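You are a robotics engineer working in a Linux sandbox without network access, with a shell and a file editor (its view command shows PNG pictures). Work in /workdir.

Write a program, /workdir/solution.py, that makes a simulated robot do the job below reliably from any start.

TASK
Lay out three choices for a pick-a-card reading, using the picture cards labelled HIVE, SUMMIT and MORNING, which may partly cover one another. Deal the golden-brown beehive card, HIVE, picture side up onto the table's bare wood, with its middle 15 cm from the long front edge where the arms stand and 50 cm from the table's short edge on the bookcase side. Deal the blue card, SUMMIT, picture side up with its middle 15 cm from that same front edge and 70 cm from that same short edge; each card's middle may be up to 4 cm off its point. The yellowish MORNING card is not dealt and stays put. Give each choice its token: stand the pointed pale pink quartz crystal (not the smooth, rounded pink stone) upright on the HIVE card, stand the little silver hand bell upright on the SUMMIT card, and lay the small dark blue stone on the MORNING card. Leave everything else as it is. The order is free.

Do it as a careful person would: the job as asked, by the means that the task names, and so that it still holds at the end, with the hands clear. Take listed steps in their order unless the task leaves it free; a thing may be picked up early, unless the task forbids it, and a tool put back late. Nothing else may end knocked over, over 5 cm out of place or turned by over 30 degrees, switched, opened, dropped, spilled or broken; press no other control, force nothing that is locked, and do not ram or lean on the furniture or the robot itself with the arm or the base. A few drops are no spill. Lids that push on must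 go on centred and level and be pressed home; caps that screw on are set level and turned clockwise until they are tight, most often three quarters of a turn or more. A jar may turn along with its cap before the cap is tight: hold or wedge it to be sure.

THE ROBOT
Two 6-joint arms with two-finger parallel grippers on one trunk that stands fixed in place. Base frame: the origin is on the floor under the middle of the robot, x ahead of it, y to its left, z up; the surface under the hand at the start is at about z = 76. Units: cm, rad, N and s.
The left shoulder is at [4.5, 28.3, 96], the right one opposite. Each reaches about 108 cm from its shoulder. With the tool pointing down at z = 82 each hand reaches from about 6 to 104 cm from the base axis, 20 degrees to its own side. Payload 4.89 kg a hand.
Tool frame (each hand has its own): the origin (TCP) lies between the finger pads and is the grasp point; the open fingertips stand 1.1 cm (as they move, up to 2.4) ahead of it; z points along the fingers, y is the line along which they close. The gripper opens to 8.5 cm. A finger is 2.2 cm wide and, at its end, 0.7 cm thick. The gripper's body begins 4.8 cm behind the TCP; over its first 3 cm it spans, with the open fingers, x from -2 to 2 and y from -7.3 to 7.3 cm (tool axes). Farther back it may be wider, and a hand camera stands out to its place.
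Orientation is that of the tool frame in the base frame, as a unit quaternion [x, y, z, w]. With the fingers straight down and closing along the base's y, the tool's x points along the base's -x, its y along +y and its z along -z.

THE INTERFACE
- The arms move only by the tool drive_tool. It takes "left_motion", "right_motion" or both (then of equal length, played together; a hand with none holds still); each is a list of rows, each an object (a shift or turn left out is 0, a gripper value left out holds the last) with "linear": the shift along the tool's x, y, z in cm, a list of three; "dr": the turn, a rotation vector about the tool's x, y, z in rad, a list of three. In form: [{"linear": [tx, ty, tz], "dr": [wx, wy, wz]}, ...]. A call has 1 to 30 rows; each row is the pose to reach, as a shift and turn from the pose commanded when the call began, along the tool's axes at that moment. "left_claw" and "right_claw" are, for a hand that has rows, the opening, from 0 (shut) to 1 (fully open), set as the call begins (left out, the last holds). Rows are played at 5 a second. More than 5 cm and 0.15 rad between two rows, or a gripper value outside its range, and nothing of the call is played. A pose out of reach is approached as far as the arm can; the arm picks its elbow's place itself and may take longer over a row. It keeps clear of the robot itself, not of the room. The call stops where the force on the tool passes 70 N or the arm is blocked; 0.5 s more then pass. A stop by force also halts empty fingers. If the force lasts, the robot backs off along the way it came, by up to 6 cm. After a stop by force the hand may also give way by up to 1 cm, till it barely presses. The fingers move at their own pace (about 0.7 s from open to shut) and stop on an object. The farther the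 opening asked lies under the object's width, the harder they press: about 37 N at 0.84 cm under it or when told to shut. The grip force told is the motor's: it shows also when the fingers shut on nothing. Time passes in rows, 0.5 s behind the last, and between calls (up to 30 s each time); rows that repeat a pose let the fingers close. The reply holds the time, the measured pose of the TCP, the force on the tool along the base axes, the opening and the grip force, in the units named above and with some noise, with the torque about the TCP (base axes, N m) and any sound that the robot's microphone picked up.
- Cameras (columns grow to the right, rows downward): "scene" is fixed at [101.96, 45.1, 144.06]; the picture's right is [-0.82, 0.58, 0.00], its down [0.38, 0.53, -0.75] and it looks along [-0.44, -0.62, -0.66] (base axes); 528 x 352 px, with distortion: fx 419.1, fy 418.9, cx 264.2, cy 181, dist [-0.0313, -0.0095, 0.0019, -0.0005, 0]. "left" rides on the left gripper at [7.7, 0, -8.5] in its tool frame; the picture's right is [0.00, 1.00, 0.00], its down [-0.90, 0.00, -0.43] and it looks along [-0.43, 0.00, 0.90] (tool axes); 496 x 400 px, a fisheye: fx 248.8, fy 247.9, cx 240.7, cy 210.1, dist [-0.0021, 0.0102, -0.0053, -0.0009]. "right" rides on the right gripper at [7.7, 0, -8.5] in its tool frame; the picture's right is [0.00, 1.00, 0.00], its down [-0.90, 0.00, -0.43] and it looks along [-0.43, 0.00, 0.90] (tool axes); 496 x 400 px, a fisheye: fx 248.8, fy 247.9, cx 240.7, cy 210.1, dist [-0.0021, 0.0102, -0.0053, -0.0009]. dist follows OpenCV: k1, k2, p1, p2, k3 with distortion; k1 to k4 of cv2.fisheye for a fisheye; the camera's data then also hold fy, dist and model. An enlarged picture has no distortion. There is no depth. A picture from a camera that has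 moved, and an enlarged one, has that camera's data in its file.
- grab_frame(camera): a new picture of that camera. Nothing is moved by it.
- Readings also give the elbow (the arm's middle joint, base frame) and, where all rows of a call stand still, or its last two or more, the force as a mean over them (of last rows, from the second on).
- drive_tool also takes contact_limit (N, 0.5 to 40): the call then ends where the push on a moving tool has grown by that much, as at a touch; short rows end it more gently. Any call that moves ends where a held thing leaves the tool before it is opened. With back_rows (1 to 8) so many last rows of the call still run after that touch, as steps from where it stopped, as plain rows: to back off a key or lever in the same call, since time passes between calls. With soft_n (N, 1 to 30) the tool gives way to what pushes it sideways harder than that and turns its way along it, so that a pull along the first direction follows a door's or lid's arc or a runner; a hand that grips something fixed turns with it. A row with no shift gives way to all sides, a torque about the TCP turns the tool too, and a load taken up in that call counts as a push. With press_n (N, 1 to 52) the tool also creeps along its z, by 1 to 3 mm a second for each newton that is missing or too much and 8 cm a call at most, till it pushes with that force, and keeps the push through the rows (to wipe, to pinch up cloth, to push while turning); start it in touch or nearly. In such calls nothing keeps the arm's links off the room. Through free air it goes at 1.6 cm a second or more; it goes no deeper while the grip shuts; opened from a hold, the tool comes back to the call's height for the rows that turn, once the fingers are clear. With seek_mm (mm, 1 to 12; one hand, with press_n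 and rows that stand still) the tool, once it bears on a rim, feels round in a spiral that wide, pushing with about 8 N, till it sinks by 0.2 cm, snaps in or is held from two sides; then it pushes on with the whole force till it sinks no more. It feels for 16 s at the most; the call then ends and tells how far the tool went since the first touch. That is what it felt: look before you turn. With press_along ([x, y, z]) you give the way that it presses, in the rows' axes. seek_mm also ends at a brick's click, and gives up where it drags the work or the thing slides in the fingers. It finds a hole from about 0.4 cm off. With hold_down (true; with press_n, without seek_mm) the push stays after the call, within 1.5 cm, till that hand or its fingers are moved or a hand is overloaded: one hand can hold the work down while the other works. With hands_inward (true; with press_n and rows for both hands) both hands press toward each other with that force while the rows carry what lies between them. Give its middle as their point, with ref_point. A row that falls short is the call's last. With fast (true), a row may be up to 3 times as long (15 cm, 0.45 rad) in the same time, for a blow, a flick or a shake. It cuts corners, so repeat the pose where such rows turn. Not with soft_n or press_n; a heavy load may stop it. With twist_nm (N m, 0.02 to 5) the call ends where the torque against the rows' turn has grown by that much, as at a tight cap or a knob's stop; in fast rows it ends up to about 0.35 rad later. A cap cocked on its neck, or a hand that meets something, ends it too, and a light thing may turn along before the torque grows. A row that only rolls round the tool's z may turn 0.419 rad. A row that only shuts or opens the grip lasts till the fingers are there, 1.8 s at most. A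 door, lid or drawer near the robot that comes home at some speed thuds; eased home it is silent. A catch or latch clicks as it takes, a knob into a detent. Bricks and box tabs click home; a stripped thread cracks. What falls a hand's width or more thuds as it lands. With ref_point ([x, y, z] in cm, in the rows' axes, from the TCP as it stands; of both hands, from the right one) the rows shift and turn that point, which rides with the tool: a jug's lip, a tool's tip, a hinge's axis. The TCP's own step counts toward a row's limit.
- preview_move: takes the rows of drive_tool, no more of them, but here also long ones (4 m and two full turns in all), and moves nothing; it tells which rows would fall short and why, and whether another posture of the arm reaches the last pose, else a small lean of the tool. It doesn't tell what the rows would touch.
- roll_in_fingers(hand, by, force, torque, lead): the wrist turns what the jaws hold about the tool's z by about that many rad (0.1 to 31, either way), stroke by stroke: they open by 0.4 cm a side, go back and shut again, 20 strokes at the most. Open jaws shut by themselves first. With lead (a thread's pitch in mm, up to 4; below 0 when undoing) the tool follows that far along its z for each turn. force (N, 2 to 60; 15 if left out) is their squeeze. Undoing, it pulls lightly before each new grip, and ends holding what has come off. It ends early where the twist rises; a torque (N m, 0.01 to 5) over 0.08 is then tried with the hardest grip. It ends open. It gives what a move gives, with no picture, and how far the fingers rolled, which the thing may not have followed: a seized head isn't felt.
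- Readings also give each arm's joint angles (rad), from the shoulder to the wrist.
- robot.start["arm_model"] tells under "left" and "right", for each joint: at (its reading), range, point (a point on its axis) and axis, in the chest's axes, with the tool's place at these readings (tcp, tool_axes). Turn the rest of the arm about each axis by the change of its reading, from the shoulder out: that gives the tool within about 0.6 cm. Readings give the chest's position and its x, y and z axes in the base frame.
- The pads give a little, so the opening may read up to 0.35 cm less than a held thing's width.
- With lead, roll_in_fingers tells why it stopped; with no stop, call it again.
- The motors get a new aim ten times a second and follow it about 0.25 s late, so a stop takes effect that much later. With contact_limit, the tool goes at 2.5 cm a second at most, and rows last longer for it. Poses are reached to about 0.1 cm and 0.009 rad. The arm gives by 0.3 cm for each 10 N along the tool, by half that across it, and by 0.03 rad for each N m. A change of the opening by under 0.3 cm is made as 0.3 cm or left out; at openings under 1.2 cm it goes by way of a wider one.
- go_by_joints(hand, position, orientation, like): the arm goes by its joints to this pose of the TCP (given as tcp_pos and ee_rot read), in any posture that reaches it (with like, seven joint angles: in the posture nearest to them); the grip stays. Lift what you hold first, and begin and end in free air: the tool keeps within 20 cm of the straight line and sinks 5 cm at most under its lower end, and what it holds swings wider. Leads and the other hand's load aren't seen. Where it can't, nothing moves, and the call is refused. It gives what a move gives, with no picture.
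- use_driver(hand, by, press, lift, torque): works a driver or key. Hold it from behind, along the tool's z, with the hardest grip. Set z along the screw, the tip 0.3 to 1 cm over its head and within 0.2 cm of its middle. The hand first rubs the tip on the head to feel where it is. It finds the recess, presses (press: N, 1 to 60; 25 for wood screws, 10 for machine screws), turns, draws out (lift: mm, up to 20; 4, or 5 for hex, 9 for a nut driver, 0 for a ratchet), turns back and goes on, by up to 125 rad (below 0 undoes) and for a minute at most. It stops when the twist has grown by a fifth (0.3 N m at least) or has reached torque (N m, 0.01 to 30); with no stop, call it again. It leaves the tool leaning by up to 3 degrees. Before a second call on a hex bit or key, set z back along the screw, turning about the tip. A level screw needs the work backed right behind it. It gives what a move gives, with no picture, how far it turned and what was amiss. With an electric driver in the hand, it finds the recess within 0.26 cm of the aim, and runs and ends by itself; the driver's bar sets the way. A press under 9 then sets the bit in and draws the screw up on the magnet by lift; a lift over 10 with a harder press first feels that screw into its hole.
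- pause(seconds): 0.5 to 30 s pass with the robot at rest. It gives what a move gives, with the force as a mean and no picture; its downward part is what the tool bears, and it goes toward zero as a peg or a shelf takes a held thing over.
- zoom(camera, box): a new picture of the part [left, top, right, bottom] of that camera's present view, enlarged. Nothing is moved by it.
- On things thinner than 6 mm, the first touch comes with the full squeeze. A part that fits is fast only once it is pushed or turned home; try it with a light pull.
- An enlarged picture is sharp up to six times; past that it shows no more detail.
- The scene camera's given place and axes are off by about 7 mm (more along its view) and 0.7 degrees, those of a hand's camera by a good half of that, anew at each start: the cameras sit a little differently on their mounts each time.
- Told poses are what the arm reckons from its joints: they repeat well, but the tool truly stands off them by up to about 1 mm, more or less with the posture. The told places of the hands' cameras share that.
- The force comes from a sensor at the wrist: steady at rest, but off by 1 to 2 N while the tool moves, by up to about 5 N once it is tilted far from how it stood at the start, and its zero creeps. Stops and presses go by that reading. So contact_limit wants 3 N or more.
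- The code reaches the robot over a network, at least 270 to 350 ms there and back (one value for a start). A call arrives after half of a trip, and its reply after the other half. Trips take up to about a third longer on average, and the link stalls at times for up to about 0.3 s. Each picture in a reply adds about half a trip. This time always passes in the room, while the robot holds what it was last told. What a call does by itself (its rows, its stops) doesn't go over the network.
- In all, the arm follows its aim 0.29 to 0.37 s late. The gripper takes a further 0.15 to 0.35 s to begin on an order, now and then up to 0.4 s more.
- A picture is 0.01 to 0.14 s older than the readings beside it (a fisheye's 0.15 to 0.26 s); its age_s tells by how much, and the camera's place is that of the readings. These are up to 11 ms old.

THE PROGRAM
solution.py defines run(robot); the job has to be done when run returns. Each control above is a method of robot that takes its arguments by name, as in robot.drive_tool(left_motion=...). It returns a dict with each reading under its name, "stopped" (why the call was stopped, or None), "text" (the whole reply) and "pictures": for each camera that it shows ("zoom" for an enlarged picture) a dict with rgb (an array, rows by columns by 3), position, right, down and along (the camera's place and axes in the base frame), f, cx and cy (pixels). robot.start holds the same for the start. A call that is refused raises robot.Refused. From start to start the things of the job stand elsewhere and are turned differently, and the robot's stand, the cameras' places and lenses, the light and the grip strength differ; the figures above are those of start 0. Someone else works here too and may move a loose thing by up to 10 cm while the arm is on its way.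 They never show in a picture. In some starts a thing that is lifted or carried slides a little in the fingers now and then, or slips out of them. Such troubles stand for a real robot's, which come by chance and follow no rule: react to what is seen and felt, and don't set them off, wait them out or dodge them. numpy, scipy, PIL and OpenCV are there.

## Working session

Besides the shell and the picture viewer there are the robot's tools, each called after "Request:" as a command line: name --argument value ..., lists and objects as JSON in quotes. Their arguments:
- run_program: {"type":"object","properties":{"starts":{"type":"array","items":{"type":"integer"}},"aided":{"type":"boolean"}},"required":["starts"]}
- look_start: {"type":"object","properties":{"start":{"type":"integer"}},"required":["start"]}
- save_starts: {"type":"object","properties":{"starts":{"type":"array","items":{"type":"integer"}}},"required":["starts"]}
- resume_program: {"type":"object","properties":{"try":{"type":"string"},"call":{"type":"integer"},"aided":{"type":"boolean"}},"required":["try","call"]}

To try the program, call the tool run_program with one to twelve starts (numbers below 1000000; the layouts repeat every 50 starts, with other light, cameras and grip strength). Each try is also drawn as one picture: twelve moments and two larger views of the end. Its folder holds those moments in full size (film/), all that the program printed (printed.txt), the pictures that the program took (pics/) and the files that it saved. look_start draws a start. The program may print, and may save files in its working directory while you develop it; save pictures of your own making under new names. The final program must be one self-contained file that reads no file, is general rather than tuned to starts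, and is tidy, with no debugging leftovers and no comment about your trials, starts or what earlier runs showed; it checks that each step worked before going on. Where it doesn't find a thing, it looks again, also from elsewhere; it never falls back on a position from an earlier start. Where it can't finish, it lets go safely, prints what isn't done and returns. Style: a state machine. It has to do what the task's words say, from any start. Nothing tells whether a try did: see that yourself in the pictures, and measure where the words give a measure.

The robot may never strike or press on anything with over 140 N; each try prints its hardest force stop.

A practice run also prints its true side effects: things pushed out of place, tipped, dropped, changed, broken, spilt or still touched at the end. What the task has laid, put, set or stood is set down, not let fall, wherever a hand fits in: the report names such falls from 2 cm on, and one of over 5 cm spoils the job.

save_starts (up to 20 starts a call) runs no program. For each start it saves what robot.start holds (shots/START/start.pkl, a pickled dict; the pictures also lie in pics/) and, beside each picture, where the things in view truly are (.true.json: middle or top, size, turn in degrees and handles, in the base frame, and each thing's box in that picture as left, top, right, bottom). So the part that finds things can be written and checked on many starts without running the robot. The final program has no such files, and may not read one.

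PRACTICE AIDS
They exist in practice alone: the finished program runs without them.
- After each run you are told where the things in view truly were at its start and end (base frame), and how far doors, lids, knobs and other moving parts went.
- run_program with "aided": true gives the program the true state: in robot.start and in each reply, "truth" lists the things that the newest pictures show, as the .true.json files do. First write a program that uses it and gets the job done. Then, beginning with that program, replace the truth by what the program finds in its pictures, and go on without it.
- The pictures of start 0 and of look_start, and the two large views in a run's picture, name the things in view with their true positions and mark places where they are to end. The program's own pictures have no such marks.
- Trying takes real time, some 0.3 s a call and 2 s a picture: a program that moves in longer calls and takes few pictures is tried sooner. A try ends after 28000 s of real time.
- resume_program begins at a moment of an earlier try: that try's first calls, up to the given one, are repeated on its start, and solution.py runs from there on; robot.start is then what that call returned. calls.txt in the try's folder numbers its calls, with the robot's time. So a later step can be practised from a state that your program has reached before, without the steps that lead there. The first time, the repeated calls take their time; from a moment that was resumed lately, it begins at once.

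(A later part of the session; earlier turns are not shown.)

Request:
run_program --starts '[1,2,3,8,13,16,22,29]' --aided true

```text
start 1: the program ran to its end; ended at 164 s after 78 calls; force stops 0; side effects: none; picture: runs/007_start1/film.png
truly, at the start (base frame, cm): hive card middle [89.6, 13.1, 76.8], its own corners [[81.4, 15.7, 77.1], [84.2, 6.5, 76.3], [97.8, 10.5, 76.4], [95.0, 19.8, 77.1]], 100% lying open; bare table edge top [53.5, 5.0, 76.0], turned -90.0 degrees; summit card middle [90.9, 12.3, 76.6], its own corners [[84.9, 18.5, 77.2], [87.3, 4.5, 76.1], [96.9, 6.2, 76.1], [94.4, 20.1, 77.1]], 100% lying open; quartz crystal middle [85.2, -27.4, 77.5], turned -9.0 degrees; hand bell middle [74.4, -17.9, 78.8], turned -97.0 degrees; blue stone middle [50.8, -12.3, 76.8], turned 141.0 degrees; morning card middle [92.0, 10.1, 76.1], its own corners [[84.1, 13.6, 76.0], [85.9, 4.0, 76.1], [99.8, 6.6, 76.0], [98.1, 16.1, 76.0]], 100% lying open; trust card middle [77.0, -37.6, 76.9], its own corners [[69.8, -32.9, 76.8], [70.0, -42.6, 76.8], [84.2, -42.3, 76.9], [84.0, -32.6, 76.9]], 100% lying open; moss card middle [77.0, -37.5, 76.8], its own corners [[69.8, -32.8, 76.8], [70.0, -42.5, 76.8], [84.2, -42.2, 76.8], [84.0, -32.5, 76.8]], 100% lying open; breeze card middle [77.0, -37.5, 76.8], its own corners [[69.7, -32.9, 76.7], [70.0, -42.6, 76.7], [84.2, -42.2, 76.7], [83.9, -32.5, 76.7]], 100% lying open; orchard card middle [77.0, -37.5, 76.7], its own corners [[69.8, -32.8, 76.7], [70.0, -42.5, 76.7], [84.2, -42.2, 76.7], [84.0, -32.5, 76.7]], 100% lying open; gate card middle [77.0, -37.5, 76.7], its own corners [[69.9, -32.8, 76.6], [70.0, -42.5, 76.6], [84.2, -42.3, 76.6], [84.1, -32.6, 76.6]], 100% lying open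; tide card middle [77.0, -37.5, 76.6], its own corners [[69.8, -32.8, 76.6], [70.0, -42.5, 76.6], [84.2, -42.2, 76.6], [84.0, -32.5, 76.6]], 100% lying open; nest card middle [77.0, -37.5, 76.5], its own corners [[69.8, -32.8, 76.5], [70.0, -42.5, 76.5], [84.2, -42.2, 76.5], [84.0, -32.5, 76.5]], 100% lying open; ember card middle [76.9, -37.5, 76.5], its own corners [[69.7, -32.8, 76.4], [69.9, -42.5, 76.4], [84.1, -42.2, 76.5], [83.9, -32.5, 76.4]], 100% lying open; frost card middle [77.0, -37.5, 76.3], its own corners [[69.8, -32.7, 76.2], [70.0, -42.4, 76.2], [84.2, -42.2, 76.2], [84.0, -32.5, 76.2]], 100% lying open
truly, at the end (base frame, cm): hive card middle [89.4, 13.2, 76.7], its own corners [[81.2, 15.8, 77.0], [84.0, 6.6, 76.2], [97.6, 10.7, 76.3], [94.8, 19.9, 77.2]], 100% lying open; bare table edge top [53.5, 5.0, 76.0], turned -90.0 degrees; summit card middle [90.7, 12.4, 76.6], its own corners [[84.7, 18.6, 77.3], [87.1, 4.6, 76.1], [96.7, 6.3, 76.1], [94.2, 20.2, 77.1]], 100% lying open; quartz crystal middle [55.4, 25.0, 77.5], turned 32.0 degrees; hand bell middle [55.5, 5.0, 78.8], turned -72.0 degrees; blue stone middle [90.2, 9.6, 77.2], turned 161.0 degrees; morning card middle [91.8, 10.2, 76.1], its own corners [[83.9, 13.7, 76.0], [85.7, 4.1, 76.1], [99.6, 6.7, 76.0], [97.9, 16.2, 76.0]], 100% lying open; marbled begin card middle [76.2, 0.8, 76.1], its own corners [[70.2, 7.0, 76.0], [68.3, -2.5, 76.0], [82.2, -5.3, 76.0], [84.1, 4.2, 76.1]], 100% lying open; marbled breathe card middle [79.2, 2.3, 76.0], its own corners [[71.5, 6.0, 76.0], [73.0, -3.6, 76.0], [87.0, -1.4, 76.0], [85.5, 8.2, 76.0]], 100% lying open; shelter card middle [76.4, 46.1, 76.2], its own corners [[69.0, 50.5, 76.1], [69.6, 40.8, 76.1], [83.8, 41.7, 76.1], [83.2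, 51.4, 76.1]], 100% lying open; purple stone middle [77.5, 46.0, 77.0], turned 145.0 degrees; rain card middle [76.5, 45.9, 76.1], its own corners [[69.1, 50.3, 76.1], [69.7, 40.6, 76.1], [83.9, 41.6, 76.1], [83.2, 51.3, 76.1]], 100% lying open; renewal card middle [76.9, 59.9, 76.2], its own corners [[70.2, 65.3, 76.1], [69.5, 55.6, 76.1], [83.6, 54.5, 76.1], [84.4, 64.2, 76.1]], 100% lying open; pink stone middle [78.0, 59.9, 77.0], turned -74.0 degrees
truly, parts that move: lighter trigger slides from 0 (shut) to 9 (open) mm: -0 at the start, -0 to -0 on the way, -0 at the end
7, -0.2] gap 8.51 0.0 None []
## quartz crystal [85.2, -27.4, 77.5] -9.0 0
go right 87.3 [85.11, -27.42, 86.7] F [-0.6, -0.4, 0.3] gap 4.72 0.1 None []
go right 90.9 [85.22, -27.41, 78.73] F [-0.9, 0.0, -0.2] gap 4.72 0.1 None []
go right 93.3 [85.23, -27.41, 78.64] F [-0.3, -0.2, 0.5] gap 1.95 31.7 None []
go right 95.8 [85.15, -27.3, 82.2] F [-0.3, -0.2, -0.5] gap 1.95 32.0 None []
## lifted 0.0 [85.1, -27.3, 81.1] -8.0 1 1.95 32.0
go right 105.8 [55.46, 24.88, 80.23] F [0.5, -0.1, -0.7] gap 1.95 32.0 None []
## carried [55.4, 24.9, 79.1] 31.0 1 1.95
go right 110.2 [55.5, 24.95, 78.63] F [-0.6, 0.0, -0.3] gap 1.95 32.2 stopped in row 16 (right hand): the force on the tool changed by as much as was asked; the commanded pose now lies on the row's line, as far along as the tool got []
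## touch -0.06999999999999318
go right 112.4 [55.5, 24.95, 78.63] F [-0.7, -0.2, -0.4] gap 4.65 0.1 None []
go right 114.9 [55.48, 24.94, 87.61] F [-0.4, -0.7, -0.4] gap 4.65 0.0 None []
go right 118.0 [48.63, 26.21, 90.61] F [0.9, -0.6, -1.2] gap 8.51 0.1 None []
go right 122.0 [52.37, 18.67, 90.71] F [-0.6, 0.7, -0.9] gap 8.51 0.0 None []
## quartz crystal [55.4, 25.0, 77.5] 32.0 0
## first hand bell [74.4, -17.9, 78.8]
go right 126.6 [68.39, -14.68, 90.29] F [0.8, 0.2, -1.4] gap 8.51 0.0 None []
go right 130.6 [69.7, -22.87, 90.39] F [0.1, -0.1, -0.5] gap 8.51 0.0 None []
## hand bell [74.4, -17.9, 78.8] -97.0 0
go right 133.8 [74.4, -17.95, 87.74] F [-0.5, -0.4, 0.1] gap 4.72 0.2 None []
go right 137.2 [74.42, -17.9, 79.81] F [-0.1, -0.2, 0.1] gap 4.72 0.1 None []
go right 139.5 [74.36, -17.92, 79.8] F [-0.3, -0.1, 0.3] gap 1.82 32.1 None []
go right 142.1 [74.46, -17.86, 83.26] F [0.2, -0.4, -1.5] gap 1.82 31.9 None []
## lifted 0.0 [74.4, -17.8, 82.2] -101.0 1 1.82 31.9
go right 147.3 [55.55, 5.06, 81.15] F [-0.6, 0.3, 0.0] gap 1.82 31.0 None []
## carried [55.6, 5.1, 80.2] -73.0 0 1.82
go right 151.3 [55.53, 5.02, 79.8] F [-0.3, -0.2, 0.9] gap 1.82 31.9 stopped in row 14 (right hand): the force on the tool changed by as much as was asked; the commanded pose now lies on the row's line, as far along as the tool got []
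## touch 0.0
go right 153.7 [55.53, 5.02, 79.8] F [-0.6, -0.2, 0.4] gap 4.72 0.1 None []
go right 156.2 [55.52, 5.03, 88.82] F [-0.2, -0.3, -0.9] gap 4.72 0.1 None []
go right 159.1 [49.02, 6.92, 91.7] F [0.9, -0.1, -0.7] gap 8.51 0.1 None []
go right 163.1 [52.02, -0.82, 91.73] F [-1.0, 0.0, -0.4] gap 8.51 0.1 None []
## hand bell [55.5, 5.0, 78.8] -72.0 0

start 2: the program ran to its end; ended at 172 s after 79 calls; force stops 0; side effects: none; picture: runs/007_start2/film.png
truly, at the start (base frame, cm): hive card middle [89.6, 8.1, 76.8], its own corners [[81.4, 10.7, 77.1], [84.2, 1.5, 76.3], [97.8, 5.5, 76.4], [95.0, 14.8, 77.1]], 100% lying open; bare table edge top [53.5, 0.0, 76.0], turned -90.0 degrees; summit card middle [90.9, 7.3, 76.6], its own corners [[84.9, 13.5, 77.2], [87.3, -0.5, 76.1], [96.9, 1.2, 76.1], [94.4, 15.1, 77.1]], 100% lying open; quartz crystal middle [101.7, -27.2, 77.5], turned 71.0 degrees; hand bell middle [74.9, -23.8, 78.8], turned -83.0 degrees; blue stone middle [57.7, -44.4, 76.8], turned -174.0 degrees; morning card middle [92.0, 5.1, 76.1], its own corners [[84.1, 8.6, 76.0], [85.9, -1.0, 76.1], [99.8, 1.6, 76.0], [98.1, 11.1, 76.0]], 100% lying open; purple stone middle [77.5, 41.0, 77.0], turned 145.0 degrees; rain card middle [76.5, 40.9, 76.1], its own corners [[69.1, 45.3, 76.1], [69.7, 35.6, 76.1], [83.9, 36.6, 76.1], [83.2, 46.3, 76.1]], 100% lying open; shelter card middle [76.4, 41.1, 76.2], its own corners [[69.0, 45.5, 76.1], [69.6, 35.8, 76.1], [83.8, 36.7, 76.1], [83.2, 46.4, 76.1]], 100% lying open; bottle cap middle [95.1, 21.4, 83.5], turned -70.0 degrees; marbled begin card middle [76.4, -4.1, 76.1], its own corners [[70.5, 2.1, 76.0], [68.4, -7.4, 76.0], [82.3, -10.4, 76.0], [84.3, -0.9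, 76.1]], 100% lying open; marbled breathe card middle [79.4, -2.7, 76.0], its own corners [[71.7, 1.1, 76.0], [73.1, -8.5, 76.0], [87.1, -6.5, 76.0], [85.7, 3.1, 76.0]], 100% lying open; jasper chip middle [91.7, 19.7, 76.3], turned -70.0 degrees; bottle cap middle [97.2, 15.0, 83.5], turned -56.0 degrees; mint oil bottle middle [95.1, 21.4, 80.0], turned -70.0 degrees
truly, at the end (base frame, cm): hive card middle [89.1, 9.1, 76.8], its own corners [[80.9, 11.8, 77.2], [83.6, 2.5, 76.2], [97.3, 6.5, 76.3], [94.6, 15.8, 77.3]], 100% lying open; bare table edge top [53.5, 0.0, 76.0], turned -90.0 degrees; summit card middle [90.3, 8.3, 76.6], its own corners [[84.4, 14.5, 77.4], [86.7, 0.6, 76.1], [96.3, 2.1, 76.1], [94.0, 16.1, 77.2]], 100% lying open; quartz crystal middle [55.4, 19.9, 77.5], turned 103.0 degrees; hand bell middle [55.5, 0.0, 78.8], turned -56.0 degrees; blue stone middle [90.2, 4.6, 77.2], turned -160.0 degrees; morning card middle [91.4, 6.1, 76.1], its own corners [[83.6, 9.6, 76.0], [85.3, 0.0, 76.1], [99.3, 2.5, 76.0], [97.6, 12.1, 76.0]], 100% lying open; marbled begin card middle [76.2, -3.9, 76.1], its own corners [[69.8, 2.0, 76.0], [68.4, -7.6, 76.0], [82.5, -9.7, 76.0], [83.9, -0.1, 76.1]], 100% lying open; marbled breathe card middle [79.1, -2.2, 76.0], its own corners [[71.1, 1.0, 76.0], [73.2, -8.5, 76.0], [87.1, -5.5, 76.0], [85.0, 4.0, 76.0]], 100% lying open; shelter card middle [76.4, 41.1, 76.2], its own corners [[69.0, 45.5, 76.1], [69.6, 35.8, 76.1], [83.8, 36.7, 76.1], [83.2, 46.4, 76.1]], 100% lying open; purple stone middle [77.5, 41.0, 77.0], turned 145.0 degrees; renewal card middle [76.9, 54.9, 76.2], its own corners [[70.2, 60.3, 76.1], [69.5, 50.6, 76.1], [83.6, 49.5, 76.1], [84.4, 59.2, 76.1]], 100% lying open; pink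 stone middle [78.0, 54.9, 77.0], turned -74.0 degrees
truly, parts that move: lighter trigger slides from 0 (shut) to 9 (open) mm: -0 at the start, -0 to -0 on the way, -0 at the end

## quartz crystal [101.7, -27.2, 77.5] 71.0 0
go right 91.8 [101.43, -27.17, 86.92] F [-0.6, -0.1, 0.5] gap 4.72 0.0 None []
go right 95.5 [101.44, -27.2, 78.87] F [-0.3, 0.1, 0.3] gap 4.72 0.2 None []
go right 98.6 [101.53, -27.26, 79.02] F [0.5, -0.6, 3.7] gap 2.48 42.0 None []
go right 101.0 [101.5, -27.25, 82.18] F [-0.3, 0.4, -0.6] gap 2.44 41.4 None []
## lifted 0.30000000000000004 [101.6, -27.4, 80.7] 66.0 5 2.44 41.4
go right 111.5 [55.33, 19.95, 80.59] F [0.0, -0.9, 0.4] gap 2.44 42.1 None []
## carried [55.5, 19.9, 79.1] 103.0 5 2.44
go right 116.1 [55.37, 19.85, 79.09] F [0.2, 0.1, 1.8] gap 2.44 41.6 stopped in row 16 (right hand): the force on the tool changed by as much as was asked; the commanded pose now lies on the row's line, as far along as the tool got []
## touch 0.2221201987710799
go right 118.6 [55.36, 19.86, 79.09] F [0.0, -0.2, 0.7] gap 4.68 0.1 None []
go right 121.4 [55.37, 19.85, 88.03] F [-0.4, -0.6, -0.3] gap 4.68 0.1 None []
go right 124.3 [48.79, 21.23, 90.67] F [0.0, 0.2, 0.3] gap 8.47 0.0 None []
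go right 128.4 [52.44, 13.82, 90.68] F [0.0, -0.2, -0.1] gap 8.47 0.1 None []
## quartz crystal [55.4, 19.9, 77.5] 103.0 0
## first hand bell [74.9, -23.8, 78.8]
go right 133.1 [69.0, -20.37, 90.33] F [-1.1, 0.8, 0.3] gap 8.47 0.1 None []
go right 137.2 [69.95, -28.61, 90.3] F [0.4, 0.1, 0.2] gap 8.47 0.0 None []
## hand bell [74.9, -23.8, 78.8] -83.0 0
go right 140.6 [74.94, -23.8, 87.82] F [-0.7, 0.0, 0.0] gap 4.68 0.0 None []
go right 144.3 [75.0, -23.8, 79.77] F [0.2, -0.3, 0.1] gap 4.68 0.2 None []
go right 146.8 [74.86, -23.81, 79.77] F [0.1, -0.3, 0.7] gap 1.92 42.1 None []
go right 149.4 [74.93, -23.85, 83.35] F [-0.2, -0.8, -0.2] gap 1.92 42.0 None []
## lifted 0.0 [75.0, -23.9, 82.3] -82.0 1 1.92 42.0
go right 154.9 [55.42, -0.03, 81.21] F [0.2, -1.1, 0.5] gap 1.92 41.9 None []
## carried [55.5, -0.1, 80.2] -56.0 1 1.92
go right 159.2 [55.47, -0.0, 79.79] F [-0.4, -0.3, 1.2] gap 1.92 41.7 stopped in row 14 (right hand): the force on the tool changed by as much as was asked; the commanded pose now lies on the row's line, as far along as the tool got []
## touch -0.009999999999990905
go right 161.6 [55.47, -0.0, 79.79] F [0.1, -0.3, 0.4] gap 4.68 0.0 None []
go right 164.1 [55.48, 0.04, 88.78] F [0.3, -0.6, -0.3] gap 4.68 0.0 None []
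go right 167.2 [48.96, 1.91, 91.73] F [-0.4, 0.2, 0.0] gap 8.47 0.1 None []
go right 171.2 [51.77, -5.88, 91.76] F [0.4, -0.6, 0.4] gap 8.47 0.0 None []
## hand bell [55.5, 0.0, 78.8] -56.0 0

start 3: the program ran to its end; ended at 163 s after 78 calls; force stops 0; side effects: none; picture: runs/007_start3/film.png
truly, at the start (base frame, cm): hive card middle [84.6, 13.1, 76.8], its own corners [[76.4, 15.7, 77.1], [79.2, 6.5, 76.3], [92.8, 10.5, 76.4], [90.0, 19.8, 77.1]], 100% lying open; bare table edge top [48.5, 5.0, 76.0], turned -90.0 degrees; summit card middle [85.9, 12.3, 76.6], its own corners [[79.9, 18.5, 77.2], [82.3, 4.5, 76.1], [91.9, 6.2, 76.1], [89.4, 20.1, 77.1]], 100% lying open; quartz crystal middle [88.6, -4.2, 77.5], turned -134.0 degrees; hand bell middle [72.6, -14.7, 78.8], turned 80.0 degrees; blue stone middle [59.0, -4.2, 76.8], turned 37.0 degrees; morning card middle [87.0, 10.1, 76.1], its own corners [[79.1, 13.6, 76.0], [80.9, 4.0, 76.1], [94.8, 6.6, 76.0], [93.1, 16.1, 76.0]], 100% lying open; bottle cap middle [90.1, 26.4, 83.5], turned -70.0 degrees; bottle cap middle [92.2, 20.0, 83.5], turned -56.0 degrees; purple stone middle [72.5, 46.0, 77.0], turned 145.0 degrees; marbled begin card middle [71.4, 0.9, 76.1], its own corners [[65.5, 7.1, 76.0], [63.4, -2.4, 76.0], [77.3, -5.4, 76.0], [79.3, 4.1, 76.1]], 100% lying open; white taper candle middle [98.7, 16.6, 93.8], turned -90.0 degrees; mint oil bottle middle [90.1, 26.4, 80.0], turned -70.0 degrees; rain card middle [71.5, 45.9, 76.1], its own corners [[64.1, 50.3, 76.1], [64.7, 40.6, 76.1], [78.9, 41.6, 76.1], [78.2, 51.3, 76.1]], 100% lying open; shelter card middle [71.4, 46.1, 76.2], its own corners [[64.0, 50.5, 76.1], [64.6, 40.8, 76.1], [78.8, 41.7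, 76.1], [78.2, 51.4, 76.1]], 100% lying open; jasper chip middle [86.7, 24.7, 76.3], turned -70.0 degrees
truly, at the end (base frame, cm): hive card middle [84.6, 13.3, 76.7], its own corners [[76.4, 15.9, 77.1], [79.1, 6.6, 76.2], [92.8, 10.7, 76.3], [90.0, 19.9, 77.2]], 100% lying open; bare table edge top [48.5, 5.0, 76.0], turned -90.0 degrees; summit card middle [85.8, 12.5, 76.6], its own corners [[79.8, 18.6, 77.3], [82.2, 4.7, 76.1], [91.8, 6.3, 76.1], [89.4, 20.3, 77.1]], 100% lying open; quartz crystal middle [50.5, 25.0, 77.5], turned -93.0 degrees; hand bell middle [50.5, 5.0, 78.8], turned 112.0 degrees; blue stone middle [85.4, 9.1, 77.2], turned 51.0 degrees; morning card middle [86.9, 10.2, 76.1], its own corners [[79.1, 13.7, 76.0], [80.8, 4.2, 76.1], [94.8, 6.7, 76.0], [93.0, 16.3, 76.0]], 100% lying open; marbled begin card middle [71.4, 0.9, 76.1], its own corners [[65.4, 7.1, 76.0], [63.4, -2.4, 76.0], [77.3, -5.3, 76.0], [79.3, 4.2, 76.1]], 100% lying open; marbled breathe card middle [74.4, 2.3, 76.0], its own corners [[66.6, 6.1, 76.0], [68.1, -3.5, 76.0], [82.1, -1.4, 76.0], [80.7, 8.2, 76.0]], 100% lying open; purple stone middle [72.5, 46.0, 77.0], turned 145.0 degrees; shelter card middle [71.4, 46.1, 76.2], its own corners [[64.0, 50.5, 76.1], [64.6, 40.8, 76.1], [78.8, 41.7, 76.1], [78.2, 51.4, 76.1]], 100% lying open; rain card middle [71.5, 45.9, 76.1], its own corners [[64.1, 50.3, 76.1], [64.7, 40.6, 76.1], [78.9, 41.6, 76.1], [78.2, 51.3, 76.1]], 100% lying open; renewal card middle [71.9, 59.9, 76.2], its own corners [[65.2, 65.3, 76.1], [64.5, 55.6, 76.1], [78.6, 54.5, 76.1], [79.4, 64.2, 76.1]], 100% lying open; pink stone middle [73.0, 59.9, 77.0], turned -74.0 degrees
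truly, parts that move: lighter trigger slides from 0 (shut) to 9 (open) mm: -0 at the start, -0 to -0 on the way, -0 at the end
] F [0.8, 1.0, -1.1] gap 8.53 0.1 None []
## quartz crystal [88.6, -4.2, 77.5] -134.0 0
go right 86.0 [88.51, -4.08, 86.68] F [0.9, 0.0, 0.6] gap 4.73 0.1 None []
go right 89.4 [88.54, -4.22, 78.73] F [0.7, 0.5, 0.7] gap 4.73 0.0 None []
go right 91.8 [88.56, -4.29, 78.7] F [0.3, 0.4, 0.1] gap 2.31 33.7 None []
go right 94.4 [88.57, -4.15, 82.21] F [0.7, 0.2, -1.1] gap 2.31 34.0 None []
## lifted 0.05 [88.6, -4.1, 81.0] -135.0 1 2.31 34.0
go right 103.0 [50.47, 24.93, 80.17] F [0.6, 0.1, 0.0] gap 2.31 33.7 None []
## carried [50.5, 25.0, 79.0] -93.0 1 2.31
go right 107.5 [50.45, 24.97, 78.71] F [1.4, 0.7, 0.2] gap 2.31 33.7 stopped in row 16 (right hand): the force on the tool changed by as much as was asked; the commanded pose now lies on the row's line, as far along as the tool got []
## touch 0.008022288854334647
go right 109.6 [50.45, 24.97, 78.72] F [0.8, -0.3, 0.4] gap 4.68 0.1 None []
go right 112.2 [50.47, 24.96, 87.64] F [1.6, -0.1, 0.0] gap 4.68 0.1 None []
go right 115.4 [43.67, 26.1, 90.55] F [1.5, 0.1, -0.6] gap 8.53 0.1 None []
go right 119.4 [47.62, 18.76, 90.58] F [0.8, 0.5, -0.7] gap 8.53 0.1 None []
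## quartz crystal [50.5, 25.0, 77.5] -93.0 0
## first hand bell [72.6, -14.7, 78.8]
go right 124.0 [66.5, -11.69, 90.36] F [1.0, 0.8, -0.1] gap 8.53 0.1 None []
go right 128.1 [68.04, -19.82, 90.37] F [1.0, 0.8, -0.9] gap 8.53 0.0 None []
## hand bell [72.6, -14.7, 78.8] 80.0 0
go right 131.3 [72.56, -14.67, 87.84] F [0.7, -0.5, -0.1] gap 4.73 0.0 None []
go right 134.9 [72.58, -14.68, 79.72] F [0.2, 0.3, 0.5] gap 4.73 0.0 None []
go right 138.0 [72.56, -14.67, 79.84] F [1.1, 0.1, 0.7] gap 1.85 33.2 None []
go right 140.3 [72.63, -14.78, 83.31] F [0.7, 0.1, -0.8] gap 1.85 33.3 None []
## lifted 0.0 [72.6, -14.8, 82.3] 80.0 0 1.85 33.3
go right 145.6 [50.47, 4.99, 81.43] F [1.0, 0.0, 0.6] gap 1.85 33.4 None []
## carried [50.5, 5.0, 80.4] 112.0 0 1.85
go right 150.2 [50.48, 5.01, 79.82] F [1.0, 0.4, 1.0] gap 1.85 33.3 stopped in row 16 (right hand): the force on the tool changed by as much as was asked; the commanded pose now lies on the row's line, as far along as the tool got []
## touch 0.01999999999999602
go right 152.3 [50.48, 5.02, 79.82] F [1.1, 0.6, 0.5] gap 4.73 0.0 None []
go right 155.1 [50.43, 4.98, 88.83] F [0.7, 0.2, 0.4] gap 4.73 0.1 None []
go right 158.2 [43.85, 6.71, 91.91] F [1.2, 0.7, 0.1] gap 8.53 0.1 None []
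go right 162.3 [47.11, -1.02, 91.96] F [0.7, 1.0, -1.0] gap 8.53 0.2 None []
## hand bell [50.5, 5.0, 78.8] 112.0 0

start 8: the program ran to its end; ended at 162 s after 78 calls; force stops 0; side effects: none; picture: runs/007_start8/film.png
truly, at the start (base frame, cm): hive card middle [84.6, 8.1, 76.8], its own corners [[76.4, 10.7, 77.1], [79.2, 1.5, 76.3], [92.8, 5.5, 76.4], [90.0, 14.8, 77.1]], 100% lying open; bare table edge top [48.5, 0.0, 76.0], turned -90.0 degrees; summit card middle [85.9, 7.3, 76.6], its own corners [[79.9, 13.5, 77.2], [82.3, -0.5, 76.1], [91.9, 1.2, 76.1], [89.4, 15.1, 77.1]], 100% lying open; quartz crystal middle [90.4, -34.7, 77.5], turned 79.0 degrees; hand bell middle [72.2, -14.2, 78.8], turned -159.0 degrees; blue stone middle [53.0, -11.0, 76.8], turned -53.0 degrees; morning card middle [87.0, 5.1, 76.1], its own corners [[79.1, 8.6, 76.0], [80.9, -1.0, 76.1], [94.8, 1.6, 76.0], [93.1, 11.1, 76.0]], 100% lying open; purple stone middle [72.5, 41.0, 77.0], turned 145.0 degrees; shelter card middle [71.4, 41.1, 76.2], its own corners [[64.0, 45.5, 76.1], [64.6, 35.8, 76.1], [78.8, 36.7, 76.1], [78.2, 46.4, 76.1]], 100% lying open; rain card middle [71.5, 40.9, 76.1], its own corners [[64.1, 45.3, 76.1], [64.7, 35.6, 76.1], [78.9, 36.6, 76.1], [78.2, 46.3, 76.1]], 100% lying open; bottle cap middle [90.1, 21.4, 83.5], turned -70.0 degrees; white tealight middle [87.5, 33.0, 76.7], turned -90.0 degrees; trust card middle [72.0, -42.6, 76.9], its own corners [[64.8, -37.9, 76.8], [65.0, -47.6, 76.8], [79.2, -47.3, 76.9], [79.0, -37.6, 76.9]], 100% lying open; moss card middle [72.0, -42.5, 76.8], its own corners [[64.8, -37.8, 76.8], [65.0, -47.5, 76.8], [79.2, -47.2, 76.8], [79.0, -37.5, 76.8]], 100% lying open; breeze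 card middle [72.0, -42.5, 76.8], its own corners [[64.7, -37.9, 76.7], [65.0, -47.6, 76.7], [79.2, -47.2, 76.7], [78.9, -37.5, 76.7]], 100% lying open; mint oil bottle middle [90.1, 21.4, 80.0], turned -70.0 degrees
truly, at the end (base frame, cm): hive card middle [84.6, 8.3, 76.7], its own corners [[76.4, 11.0, 77.1], [79.1, 1.7, 76.2], [92.8, 5.7, 76.3], [90.0, 15.0, 77.2]], 100% lying open; bare table edge top [48.5, 0.0, 76.0], turned -90.0 degrees; summit card middle [85.8, 7.5, 76.6], its own corners [[79.9, 13.7, 77.3], [82.2, -0.3, 76.1], [91.8, 1.4, 76.1], [89.4, 15.3, 77.1]], 100% lying open; quartz crystal middle [50.0, 19.8, 77.5], turned 100.0 degrees; hand bell middle [50.6, 0.0, 78.8], turned -130.0 degrees; blue stone middle [85.5, 3.9, 77.2], turned -35.0 degrees; morning card middle [86.9, 5.3, 76.1], its own corners [[79.1, 8.8, 76.0], [80.8, -0.8, 76.1], [94.8, 1.7, 76.0], [93.0, 11.3, 76.0]], 100% lying open; marbled begin card middle [71.3, -4.1, 76.1], its own corners [[65.3, 2.1, 76.0], [63.4, -7.4, 76.0], [77.3, -10.2, 76.0], [79.3, -0.7, 76.1]], 100% lying open; marbled breathe card middle [74.4, -2.6, 76.0], its own corners [[66.6, 1.1, 76.0], [68.1, -8.5, 76.0], [82.1, -6.3, 76.0], [80.6, 3.3, 76.0]], 100% lying open; purple stone middle [72.5, 41.0, 77.0], turned 145.0 degrees; shelter card middle [71.4, 41.1, 76.2], its own corners [[64.0, 45.5, 76.1], [64.6, 35.8, 76.1], [78.8, 36.7, 76.1], [78.2, 46.4, 76.1]], 100% lying open; rain card middle [71.5, 40.9, 76.1], its own corners [[64.1, 45.3, 76.1], [64.7, 35.6, 76.1], [78.9, 36.6, 76.1], [78.2, 46.3, 76.1]], 100% lying open; pink stone middle [73.0, 54.9, 77.0], turned -74.0 degrees; renewal card middle [71.9, 54.9, 76.2], its own corners [[65.2, 60.3, 76.1], [64.5, 50.6, 76.1], [78.6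, 49.5, 76.1], [79.4, 59.2, 76.1]], 100% lying open
truly, parts that move: lighter trigger slides from 0 (shut) to 9 (open) mm: -0 at the start, -0 to -0 on the way, -0 at the end
.1, -0.5] gap 8.51 0.1 None []
## quartz crystal [90.4, -34.7, 77.5] 79.0 0
go right 86.6 [90.38, -34.65, 86.69] F [-0.2, 0.2, 0.0] gap 4.73 0.0 None []
go right 90.0 [90.41, -34.75, 78.66] F [0.3, 0.6, 0.2] gap 4.73 0.1 None []
go right 92.3 [90.39, -34.64, 78.79] F [-0.2, 0.9, 0.1] gap 2.64 41.4 None []
go right 94.7 [90.45, -34.72, 82.12] F [0.4, 0.8, -0.4] gap 2.31 41.4 None []
## lifted 0.0 [90.0, -35.1, 80.4] 57.0 20 2.31 41.4
go right 105.2 [50.52, 19.96, 80.01] F [0.2, 0.3, 0.0] gap 2.31 41.8 None []
## carried [50.4, 19.4, 78.3] 98.0 20 2.31
go right 108.0 [50.54, 19.97, 79.52] F [0.0, 0.4, 0.8] gap 2.31 41.3 stopped in row 7 (right hand): the force on the tool changed by as much as was asked; the commanded pose now lies on the row's line, as far along as the tool got []
## touch 0.8200000000000074
go right 110.1 [50.54, 19.97, 79.52] F [-0.3, 0.3, -0.1] gap 4.69 0.0 None []
go right 112.7 [50.54, 19.96, 88.53] F [0.1, 0.3, 0.0] gap 4.69 0.0 None []
go right 115.9 [43.6, 20.56, 89.82] F [0.4, 0.0, -0.6] gap 8.51 0.1 None []
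go right 119.9 [47.41, 13.21, 89.87] F [-0.2, 0.1, -0.4] gap 8.51 0.0 None []
## quartz crystal [50.0, 19.8, 77.5] 100.0 0
## first hand bell [72.2, -14.2, 78.8]
go right 124.5 [66.02, -11.19, 90.35] F [0.4, 0.0, -0.2] gap 8.51 0.1 None []
go right 128.5 [67.71, -19.33, 90.34] F [-0.2, 0.4, -0.5] gap 8.51 0.0 None []
## hand bell [72.2, -14.2, 78.8] -159.0 0
go right 131.7 [72.18, -14.15, 87.84] F [-0.4, 0.1, 0.3] gap 4.73 0.0 None []
go right 135.3 [72.24, -14.22, 79.78] F [0.1, 0.3, 0.8] gap 4.73 0.0 None []
go right 137.7 [72.14, -14.17, 79.82] F [0.4, 0.0, 0.6] gap 1.87 41.4 None []
go right 140.0 [72.22, -14.26, 83.27] F [0.7, 0.2, -0.1] gap 1.87 42.1 None []
## lifted 0.0 [72.3, -14.3, 82.2] -159.0 0 1.87 42.1
go right 144.8 [50.47, 0.0, 81.22] F [0.3, 0.2, 0.1] gap 1.87 41.8 None []
## carried [50.5, 0.0, 80.2] -130.0 0 1.87
go right 149.3 [50.49, 0.01, 79.81] F [0.2, 0.8, 0.8] gap 1.87 41.5 stopped in row 16 (right hand): the force on the tool changed by as much as was asked; the commanded pose now lies on the row's line, as far along as the tool got []
## touch 0.010000000000005116
go right 151.6 [50.49, 0.01, 79.81] F [0.0, 0.3, 0.0] gap 4.69 0.0 None []
go right 154.2 [50.49, -0.0, 88.85] F [0.3, 0.2, 0.5] gap 4.69 0.1 None []
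go right 157.1 [43.94, 1.79, 91.73] F [0.9, 0.2, -0.2] gap 8.51 0.1 None []
go right 161.1 [46.86, -5.87, 91.73] F [0.3, 0.0, -0.3] gap 8.51 0.1 None []
## hand bell [50.6, 0.0, 78.8] -130.0 0

start 13: the program ran to its end; ended at 171 s after 78 calls; force stops 0; side effects: none; picture: runs/007_start13/film.png
truly, at the start (base frame, cm): hive card middle [89.6, 8.1, 76.8], its own corners [[81.4, 10.7, 77.1], [84.2, 1.5, 76.3], [97.8, 5.5, 76.4], [95.0, 14.8, 77.1]], 100% lying open; bare table edge top [53.5, 0.0, 76.0], turned -90.0 degrees; summit card middle [90.9, 7.3, 76.6], its own corners [[84.9, 13.5, 77.2], [87.3, -0.5, 76.1], [96.9, 1.2, 76.1], [94.4, 15.1, 77.1]], 100% lying open; quartz crystal middle [103.2, -32.4, 77.5], turned -14.0 degrees; hand bell middle [85.9, -19.9, 78.8], turned -90.0 degrees; blue stone middle [55.5, -9.0, 76.8], turned -92.0 degrees; morning card middle [92.0, 5.1, 76.1], its own corners [[84.1, 8.6, 76.0], [85.9, -1.0, 76.1], [99.8, 1.6, 76.0], [98.1, 11.1, 76.0]], 100% lying open; trust card middle [77.0, -42.6, 76.9], its own corners [[69.8, -37.9, 76.8], [70.0, -47.6, 76.8], [84.2, -47.3, 76.9], [84.0, -37.6, 76.9]], 100% lying open; moss card middle [77.0, -42.5, 76.8], its own corners [[69.8, -37.8, 76.8], [70.0, -47.5, 76.8], [84.2, -47.2, 76.8], [84.0, -37.5, 76.8]], 100% lying open; ember card middle [76.9, -42.5, 76.5], its own corners [[69.7, -37.8, 76.4], [69.9, -47.5, 76.4], [84.1, -47.2, 76.5], [83.9, -37.5, 76.4]], 100% lying open; marbled listen card middle [77.5, -56.5, 76.1], its own corners [[69.9, -52.4, 76.0], [70.9, -62.1, 76.0], [85.1, -60.6, 76.0], [84.0, -51.0, 76.0]], 100% lying open; lighter trigger middle [90.4, -38.5, 76.9], slid to -0.0 (shut 0.0, open 0.9); candle lighter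 middle [90.6, -41.3, 76.9], turned -90.0 degrees; marbled begin card middle [76.4, -4.1, 76.1], its own corners [[70.5, 2.1, 76.0], [68.4, -7.4, 76.0], [82.3, -10.4, 76.0], [84.3, -0.9, 76.1]], 100% lying open; marbled breathe card middle [79.4, -2.7, 76.0], its own corners [[71.7, 1.1, 76.0], [73.1, -8.5, 76.0], [87.1, -6.5, 76.0], [85.7, 3.1, 76.0]], 100% lying open
truly, at the end (base frame, cm): hive card middle [89.4, 9.2, 76.8], its own corners [[81.2, 11.8, 77.2], [83.9, 2.5, 76.2], [97.5, 6.6, 76.3], [94.8, 15.8, 77.2]], 100% lying open; bare table edge top [53.5, 0.0, 76.0], turned -90.0 degrees; summit card middle [90.6, 8.4, 76.6], its own corners [[84.7, 14.5, 77.4], [87.0, 0.6, 76.1], [96.6, 2.2, 76.1], [94.2, 16.1, 77.2]], 100% lying open; quartz crystal middle [55.5, 20.0, 77.5], turned 25.0 degrees; hand bell middle [55.4, 0.0, 78.8], turned -64.0 degrees; blue stone middle [90.4, 4.4, 77.2], turned -77.0 degrees; morning card middle [91.7, 6.1, 76.1], its own corners [[83.9, 9.6, 76.0], [85.6, 0.1, 76.1], [99.6, 2.6, 76.0], [97.8, 12.1, 76.0]], 100% lying open; marbled begin card middle [76.4, -3.9, 76.1], its own corners [[70.1, 2.0, 76.0], [68.6, -7.5, 76.0], [82.6, -9.8, 76.0], [84.1, -0.2, 76.1]], 100% lying open; marbled breathe card middle [79.3, -2.3, 76.0], its own corners [[71.4, 1.1, 76.0], [73.3, -8.5, 76.0], [87.2, -5.7, 76.0], [85.3, 3.9, 76.0]], 100% lying open; shelter card middle [76.4, 41.1, 76.2], its own corners [[69.0, 45.5, 76.1], [69.6, 35.8, 76.1], [83.8, 36.7, 76.1], [83.2, 46.4, 76.1]], 100% lying open; purple stone middle [77.5, 41.0, 77.0], turned 145.0 degrees; renewal card middle [76.9, 54.9, 76.2], its own corners [[70.2, 60.3, 76.1], [69.5, 50.6, 76.1], [83.6, 49.5, 76.1], [84.4, 59.2, 76.1]], 100% lying open; pink stone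 middle [78.0, 54.9, 77.0], turned -74.0 degrees
truly, parts that move: lighter trigger slides from 0 (shut) to 9 (open) mm: -0 at the start, -0 to -0 on the way, -0 at the end
[]
## quartz crystal [103.2, -32.4, 77.5] -14.0 0
go right 89.1 [102.99, -32.41, 86.95] F [-0.7, -1.0, -0.1] gap 4.73 0.0 None []
go right 92.9 [102.92, -32.5, 78.85] F [0.0, -0.6, 0.2] gap 4.73 0.0 None []
go right 95.4 [102.99, -32.38, 78.87] F [-0.5, -0.5, 0.1] gap 2.0 29.7 None []
go right 97.8 [103.0, -32.4, 82.34] F [0.0, -1.1, -0.4] gap 2.0 29.9 None []
## lifted 0.30000000000000004 [103.2, -32.3, 81.0] -13.0 1 2.0 29.9
go right 109.0 [55.28, 19.87, 80.1] F [0.0, -0.6, -0.4] gap 2.0 29.6 None []
## carried [55.4, 20.0, 78.7] 25.0 0 2.0
go right 113.1 [55.38, 19.83, 78.88] F [0.4, 0.1, 0.3] gap 2.0 29.3 stopped in row 14 (right hand): the force on the tool changed by as much as was asked; the commanded pose now lies on the row's line, as far along as the tool got []
## touch 0.012120198771071955
go right 115.5 [55.38, 19.83, 78.88] F [-0.1, 0.1, -0.2] gap 4.69 0.1 None []
go right 118.2 [55.32, 19.85, 87.8] F [0.2, -0.4, -0.5] gap 4.69 0.0 None []
go right 121.2 [48.71, 21.38, 90.26] F [0.0, -1.2, -0.2] gap 8.51 0.1 None []
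go right 125.4 [52.33, 13.95, 90.27] F [0.4, -0.2, -0.1] gap 8.51 0.0 None []
## quartz crystal [55.5, 20.0, 77.5] 25.0 0
## first hand bell [85.9, -19.9, 78.8]
go right 130.1 [79.92, -16.51, 90.22] F [-1.1, -1.1, -0.1] gap 8.51 0.1 None []
go right 134.3 [81.09, -24.72, 90.36] F [0.0, -0.4, 0.2] gap 8.51 0.1 None []
## hand bell [85.9, -19.9, 78.8] -90.0 0
go right 137.7 [85.8, -19.9, 87.78] F [-0.2, -0.4, 0.5] gap 4.73 0.0 None []
go right 141.2 [85.93, -19.9, 79.86] F [0.2, -0.4, 0.4] gap 4.73 0.0 None []
go right 144.5 [85.93, -19.9, 79.77] F [0.2, -0.5, 0.2] gap 1.91 30.0 None []
go right 147.1 [85.91, -19.93, 83.29] F [-0.3, -0.4, -0.5] gap 1.91 29.8 None []
## lifted 0.0 [85.9, -19.9, 82.3] -90.0 0 1.91 29.8
go right 153.4 [55.55, 0.17, 81.46] F [0.5, -0.2, 0.2] gap 1.91 30.1 None []
## carried [55.5, 0.1, 80.5] -64.0 0 1.91
go right 158.1 [55.47, 0.08, 79.77] F [0.5, 0.0, 0.6] gap 1.91 30.1 stopped in row 17 (right hand): the force on the tool changed by as much as was asked; the commanded pose now lies on the row's line, as far along as the tool got []
## touch -0.030000000000001137
go right 160.5 [55.47, 0.09, 79.77] F [0.2, 0.1, 0.5] gap 4.73 0.0 None []
go right 163.4 [55.51, 0.04, 88.76] F [0.0, -0.3, 0.0] gap 4.73 0.0 None []
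go right 166.4 [48.95, 2.14, 92.08] F [-0.1, -1.5, 0.0] gap 8.51 0.1 None []
go right 170.5 [51.79, -5.69, 91.94] F [0.0, -0.6, -0.1] gap 8.51 0.1 None []
## hand bell [55.4, 0.0, 78.8] -64.0 0

start 16: the program ran to its end; ended at 164 s after 77 calls; force stops 0; side effects: none; picture: runs/007_start16/film.png
truly, at the start (base frame, cm): hive card middle [89.6, 8.1, 76.8], its own corners [[81.4, 10.7, 77.1], [84.2, 1.5, 76.3], [97.8, 5.5, 76.4], [95.0, 14.8, 77.1]], 100% lying open; bare table edge top [53.5, 0.0, 76.0], turned -90.0 degrees; summit card middle [90.9, 7.3, 76.6], its own corners [[84.9, 13.5, 77.2], [87.3, -0.5, 76.1], [96.9, 1.2, 76.1], [94.4, 15.1, 77.1]], 100% lying open; quartz crystal middle [73.9, -17.2, 77.5], turned -85.0 degrees; hand bell middle [101.1, -24.2, 78.8], turned 105.0 degrees; blue stone middle [56.8, 2.8, 76.8], turned -12.0 degrees; morning card middle [92.0, 5.1, 76.1], its own corners [[84.1, 8.6, 76.0], [85.9, -1.0, 76.1], [99.8, 1.6, 76.0], [98.1, 11.1, 76.0]], 100% lying open; marbled begin card middle [76.4, -4.1, 76.1], its own corners [[70.5, 2.1, 76.0], [68.4, -7.4, 76.0], [82.3, -10.4, 76.0], [84.3, -0.9, 76.1]], 100% lying open; shelter card middle [76.4, 41.1, 76.2], its own corners [[69.0, 45.5, 76.1], [69.6, 35.8, 76.1], [83.8, 36.7, 76.1], [83.2, 46.4, 76.1]], 100% lying open; rain card middle [76.5, 40.9, 76.1], its own corners [[69.1, 45.3, 76.1], [69.7, 35.6, 76.1], [83.9, 36.6, 76.1], [83.2, 46.3, 76.1]], 100% lying open; purple stone middle [77.5, 41.0, 77.0], turned 145.0 degrees; marbled breathe card middle [79.4, -2.7, 76.0], its own corners [[71.7, 1.1, 76.0], [73.1, -8.5, 76.0], [87.1, -6.5, 76.0], [85.7, 3.1, 76.0]], 100% lying open; trust card middle [77.0, -42.6, 76.9],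 its own corners [[69.8, -37.9, 76.8], [70.0, -47.6, 76.8], [84.2, -47.3, 76.9], [84.0, -37.6, 76.9]], 100% lying open; moss card middle [77.0, -42.5, 76.8], its own corners [[69.8, -37.8, 76.8], [70.0, -47.5, 76.8], [84.2, -47.2, 76.8], [84.0, -37.5, 76.8]], 100% lying open; nest card middle [77.0, -42.5, 76.5], its own corners [[69.8, -37.8, 76.5], [70.0, -47.5, 76.5], [84.2, -47.2, 76.5], [84.0, -37.5, 76.5]], 100% lying open; ember card middle [76.9, -42.5, 76.5], its own corners [[69.7, -37.8, 76.4], [69.9, -47.5, 76.4], [84.1, -47.2, 76.5], [83.9, -37.5, 76.4]], 100% lying open
truly, at the end (base frame, cm): hive card middle [89.4, 9.0, 76.8], its own corners [[81.2, 11.6, 77.1], [83.9, 2.4, 76.2], [97.5, 6.3, 76.3], [94.8, 15.6, 77.2]], 100% lying open; bare table edge top [53.5, 0.0, 76.0], turned -90.0 degrees; summit card middle [90.6, 8.2, 76.6], its own corners [[84.7, 14.3, 77.4], [87.0, 0.4, 76.1], [96.5, 2.0, 76.1], [94.2, 15.9, 77.2]], 100% lying open; quartz crystal middle [55.5, 20.0, 77.5], turned -48.0 degrees; hand bell middle [55.5, 0.1, 78.8], turned 132.0 degrees; blue stone middle [90.3, 4.6, 77.2], turned 7.0 degrees; morning card middle [91.7, 5.9, 76.1], its own corners [[83.9, 9.4, 76.0], [85.5, -0.1, 76.1], [99.5, 2.3, 76.0], [97.8, 11.9, 76.0]], 100% lying open; marbled begin card middle [76.3, -3.9, 76.1], its own corners [[70.1, 2.0, 76.0], [68.5, -7.5, 76.0], [82.5, -9.9, 76.0], [84.1, -0.3, 76.1]], 100% lying open; marbled breathe card middle [79.3, -2.3, 76.0], its own corners [[71.4, 1.1, 76.0], [73.3, -8.5, 76.0], [87.2, -5.7, 76.0], [85.3, 3.8, 76.0]], 100% lying open; shelter card middle [76.4, 41.1, 76.2], its own corners [[69.0, 45.5, 76.1], [69.6, 35.8, 76.1], [83.8, 36.7, 76.1], [83.2, 46.4, 76.1]], 100% lying open; purple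 stone middle [77.5, 41.0, 77.0], turned 145.0 degrees; renewal card middle [76.9, 54.9, 76.2], its own corners [[70.2, 60.3, 76.1], [69.5, 50.6, 76.1], [83.6, 49.5, 76.1], [84.4, 59.2, 76.1]], 100% lying open; pink stone middle [78.0, 54.9, 77.0], turned -74.0 degrees
truly, parts that move: lighter trigger slides from 0 (shut) to 9 (open) mm: -0 at the start, -0 to -0 on the way, -0 at the end
 None []
## quartz crystal [73.9, -17.2, 77.5] -85.0 0
go right 86.9 [73.93, -17.23, 86.67] F [-0.1, 0.1, -0.2] gap 4.72 0.1 None []
go right 90.5 [73.9, -17.16, 78.73] F [0.7, 0.1, 0.1] gap 4.72 0.0 None []
go right 92.9 [73.91, -17.17, 78.65] F [0.1, 0.6, 0.1] gap 2.77 44.0 None []
go right 95.6 [73.89, -17.19, 82.22] F [0.4, 0.3, -0.8] gap 2.77 43.7 None []
## lifted 0.0 [73.9, -17.2, 81.1] -85.0 0 2.77 43.7
go right 102.6 [55.53, 19.99, 80.24] F [0.1, 0.2, -0.2] gap 2.77 43.7 None []
## carried [55.5, 20.0, 79.1] -48.0 0 2.77
go right 107.4 [55.52, 20.0, 78.64] F [0.5, 0.0, 0.4] gap 2.77 43.6 stopped in row 17 (right hand): the force on the tool changed by as much as was asked; the commanded pose now lies on the row's line, as far along as the tool got []
## touch -0.05999999999998806
go right 109.7 [55.51, 20.0, 78.64] F [-0.1, 0.1, 0.0] gap 4.68 0.1 None []
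go right 112.5 [55.53, 20.04, 87.66] F [-0.1, -0.1, -0.6] gap 4.68 0.1 None []
go right 115.6 [48.81, 21.42, 90.58] F [0.0, 0.4, -0.3] gap 8.5 0.1 None []
go right 119.7 [52.33, 13.88, 90.69] F [0.5, 2.0, 0.0] gap 8.5 0.0 None []
## quartz crystal [55.5, 20.0, 77.5] -48.0 0
## first hand bell [101.1, -24.2, 78.8]
go right 124.3 [95.44, -20.46, 90.49] F [0.4, -0.2, -0.6] gap 8.5 0.0 None []
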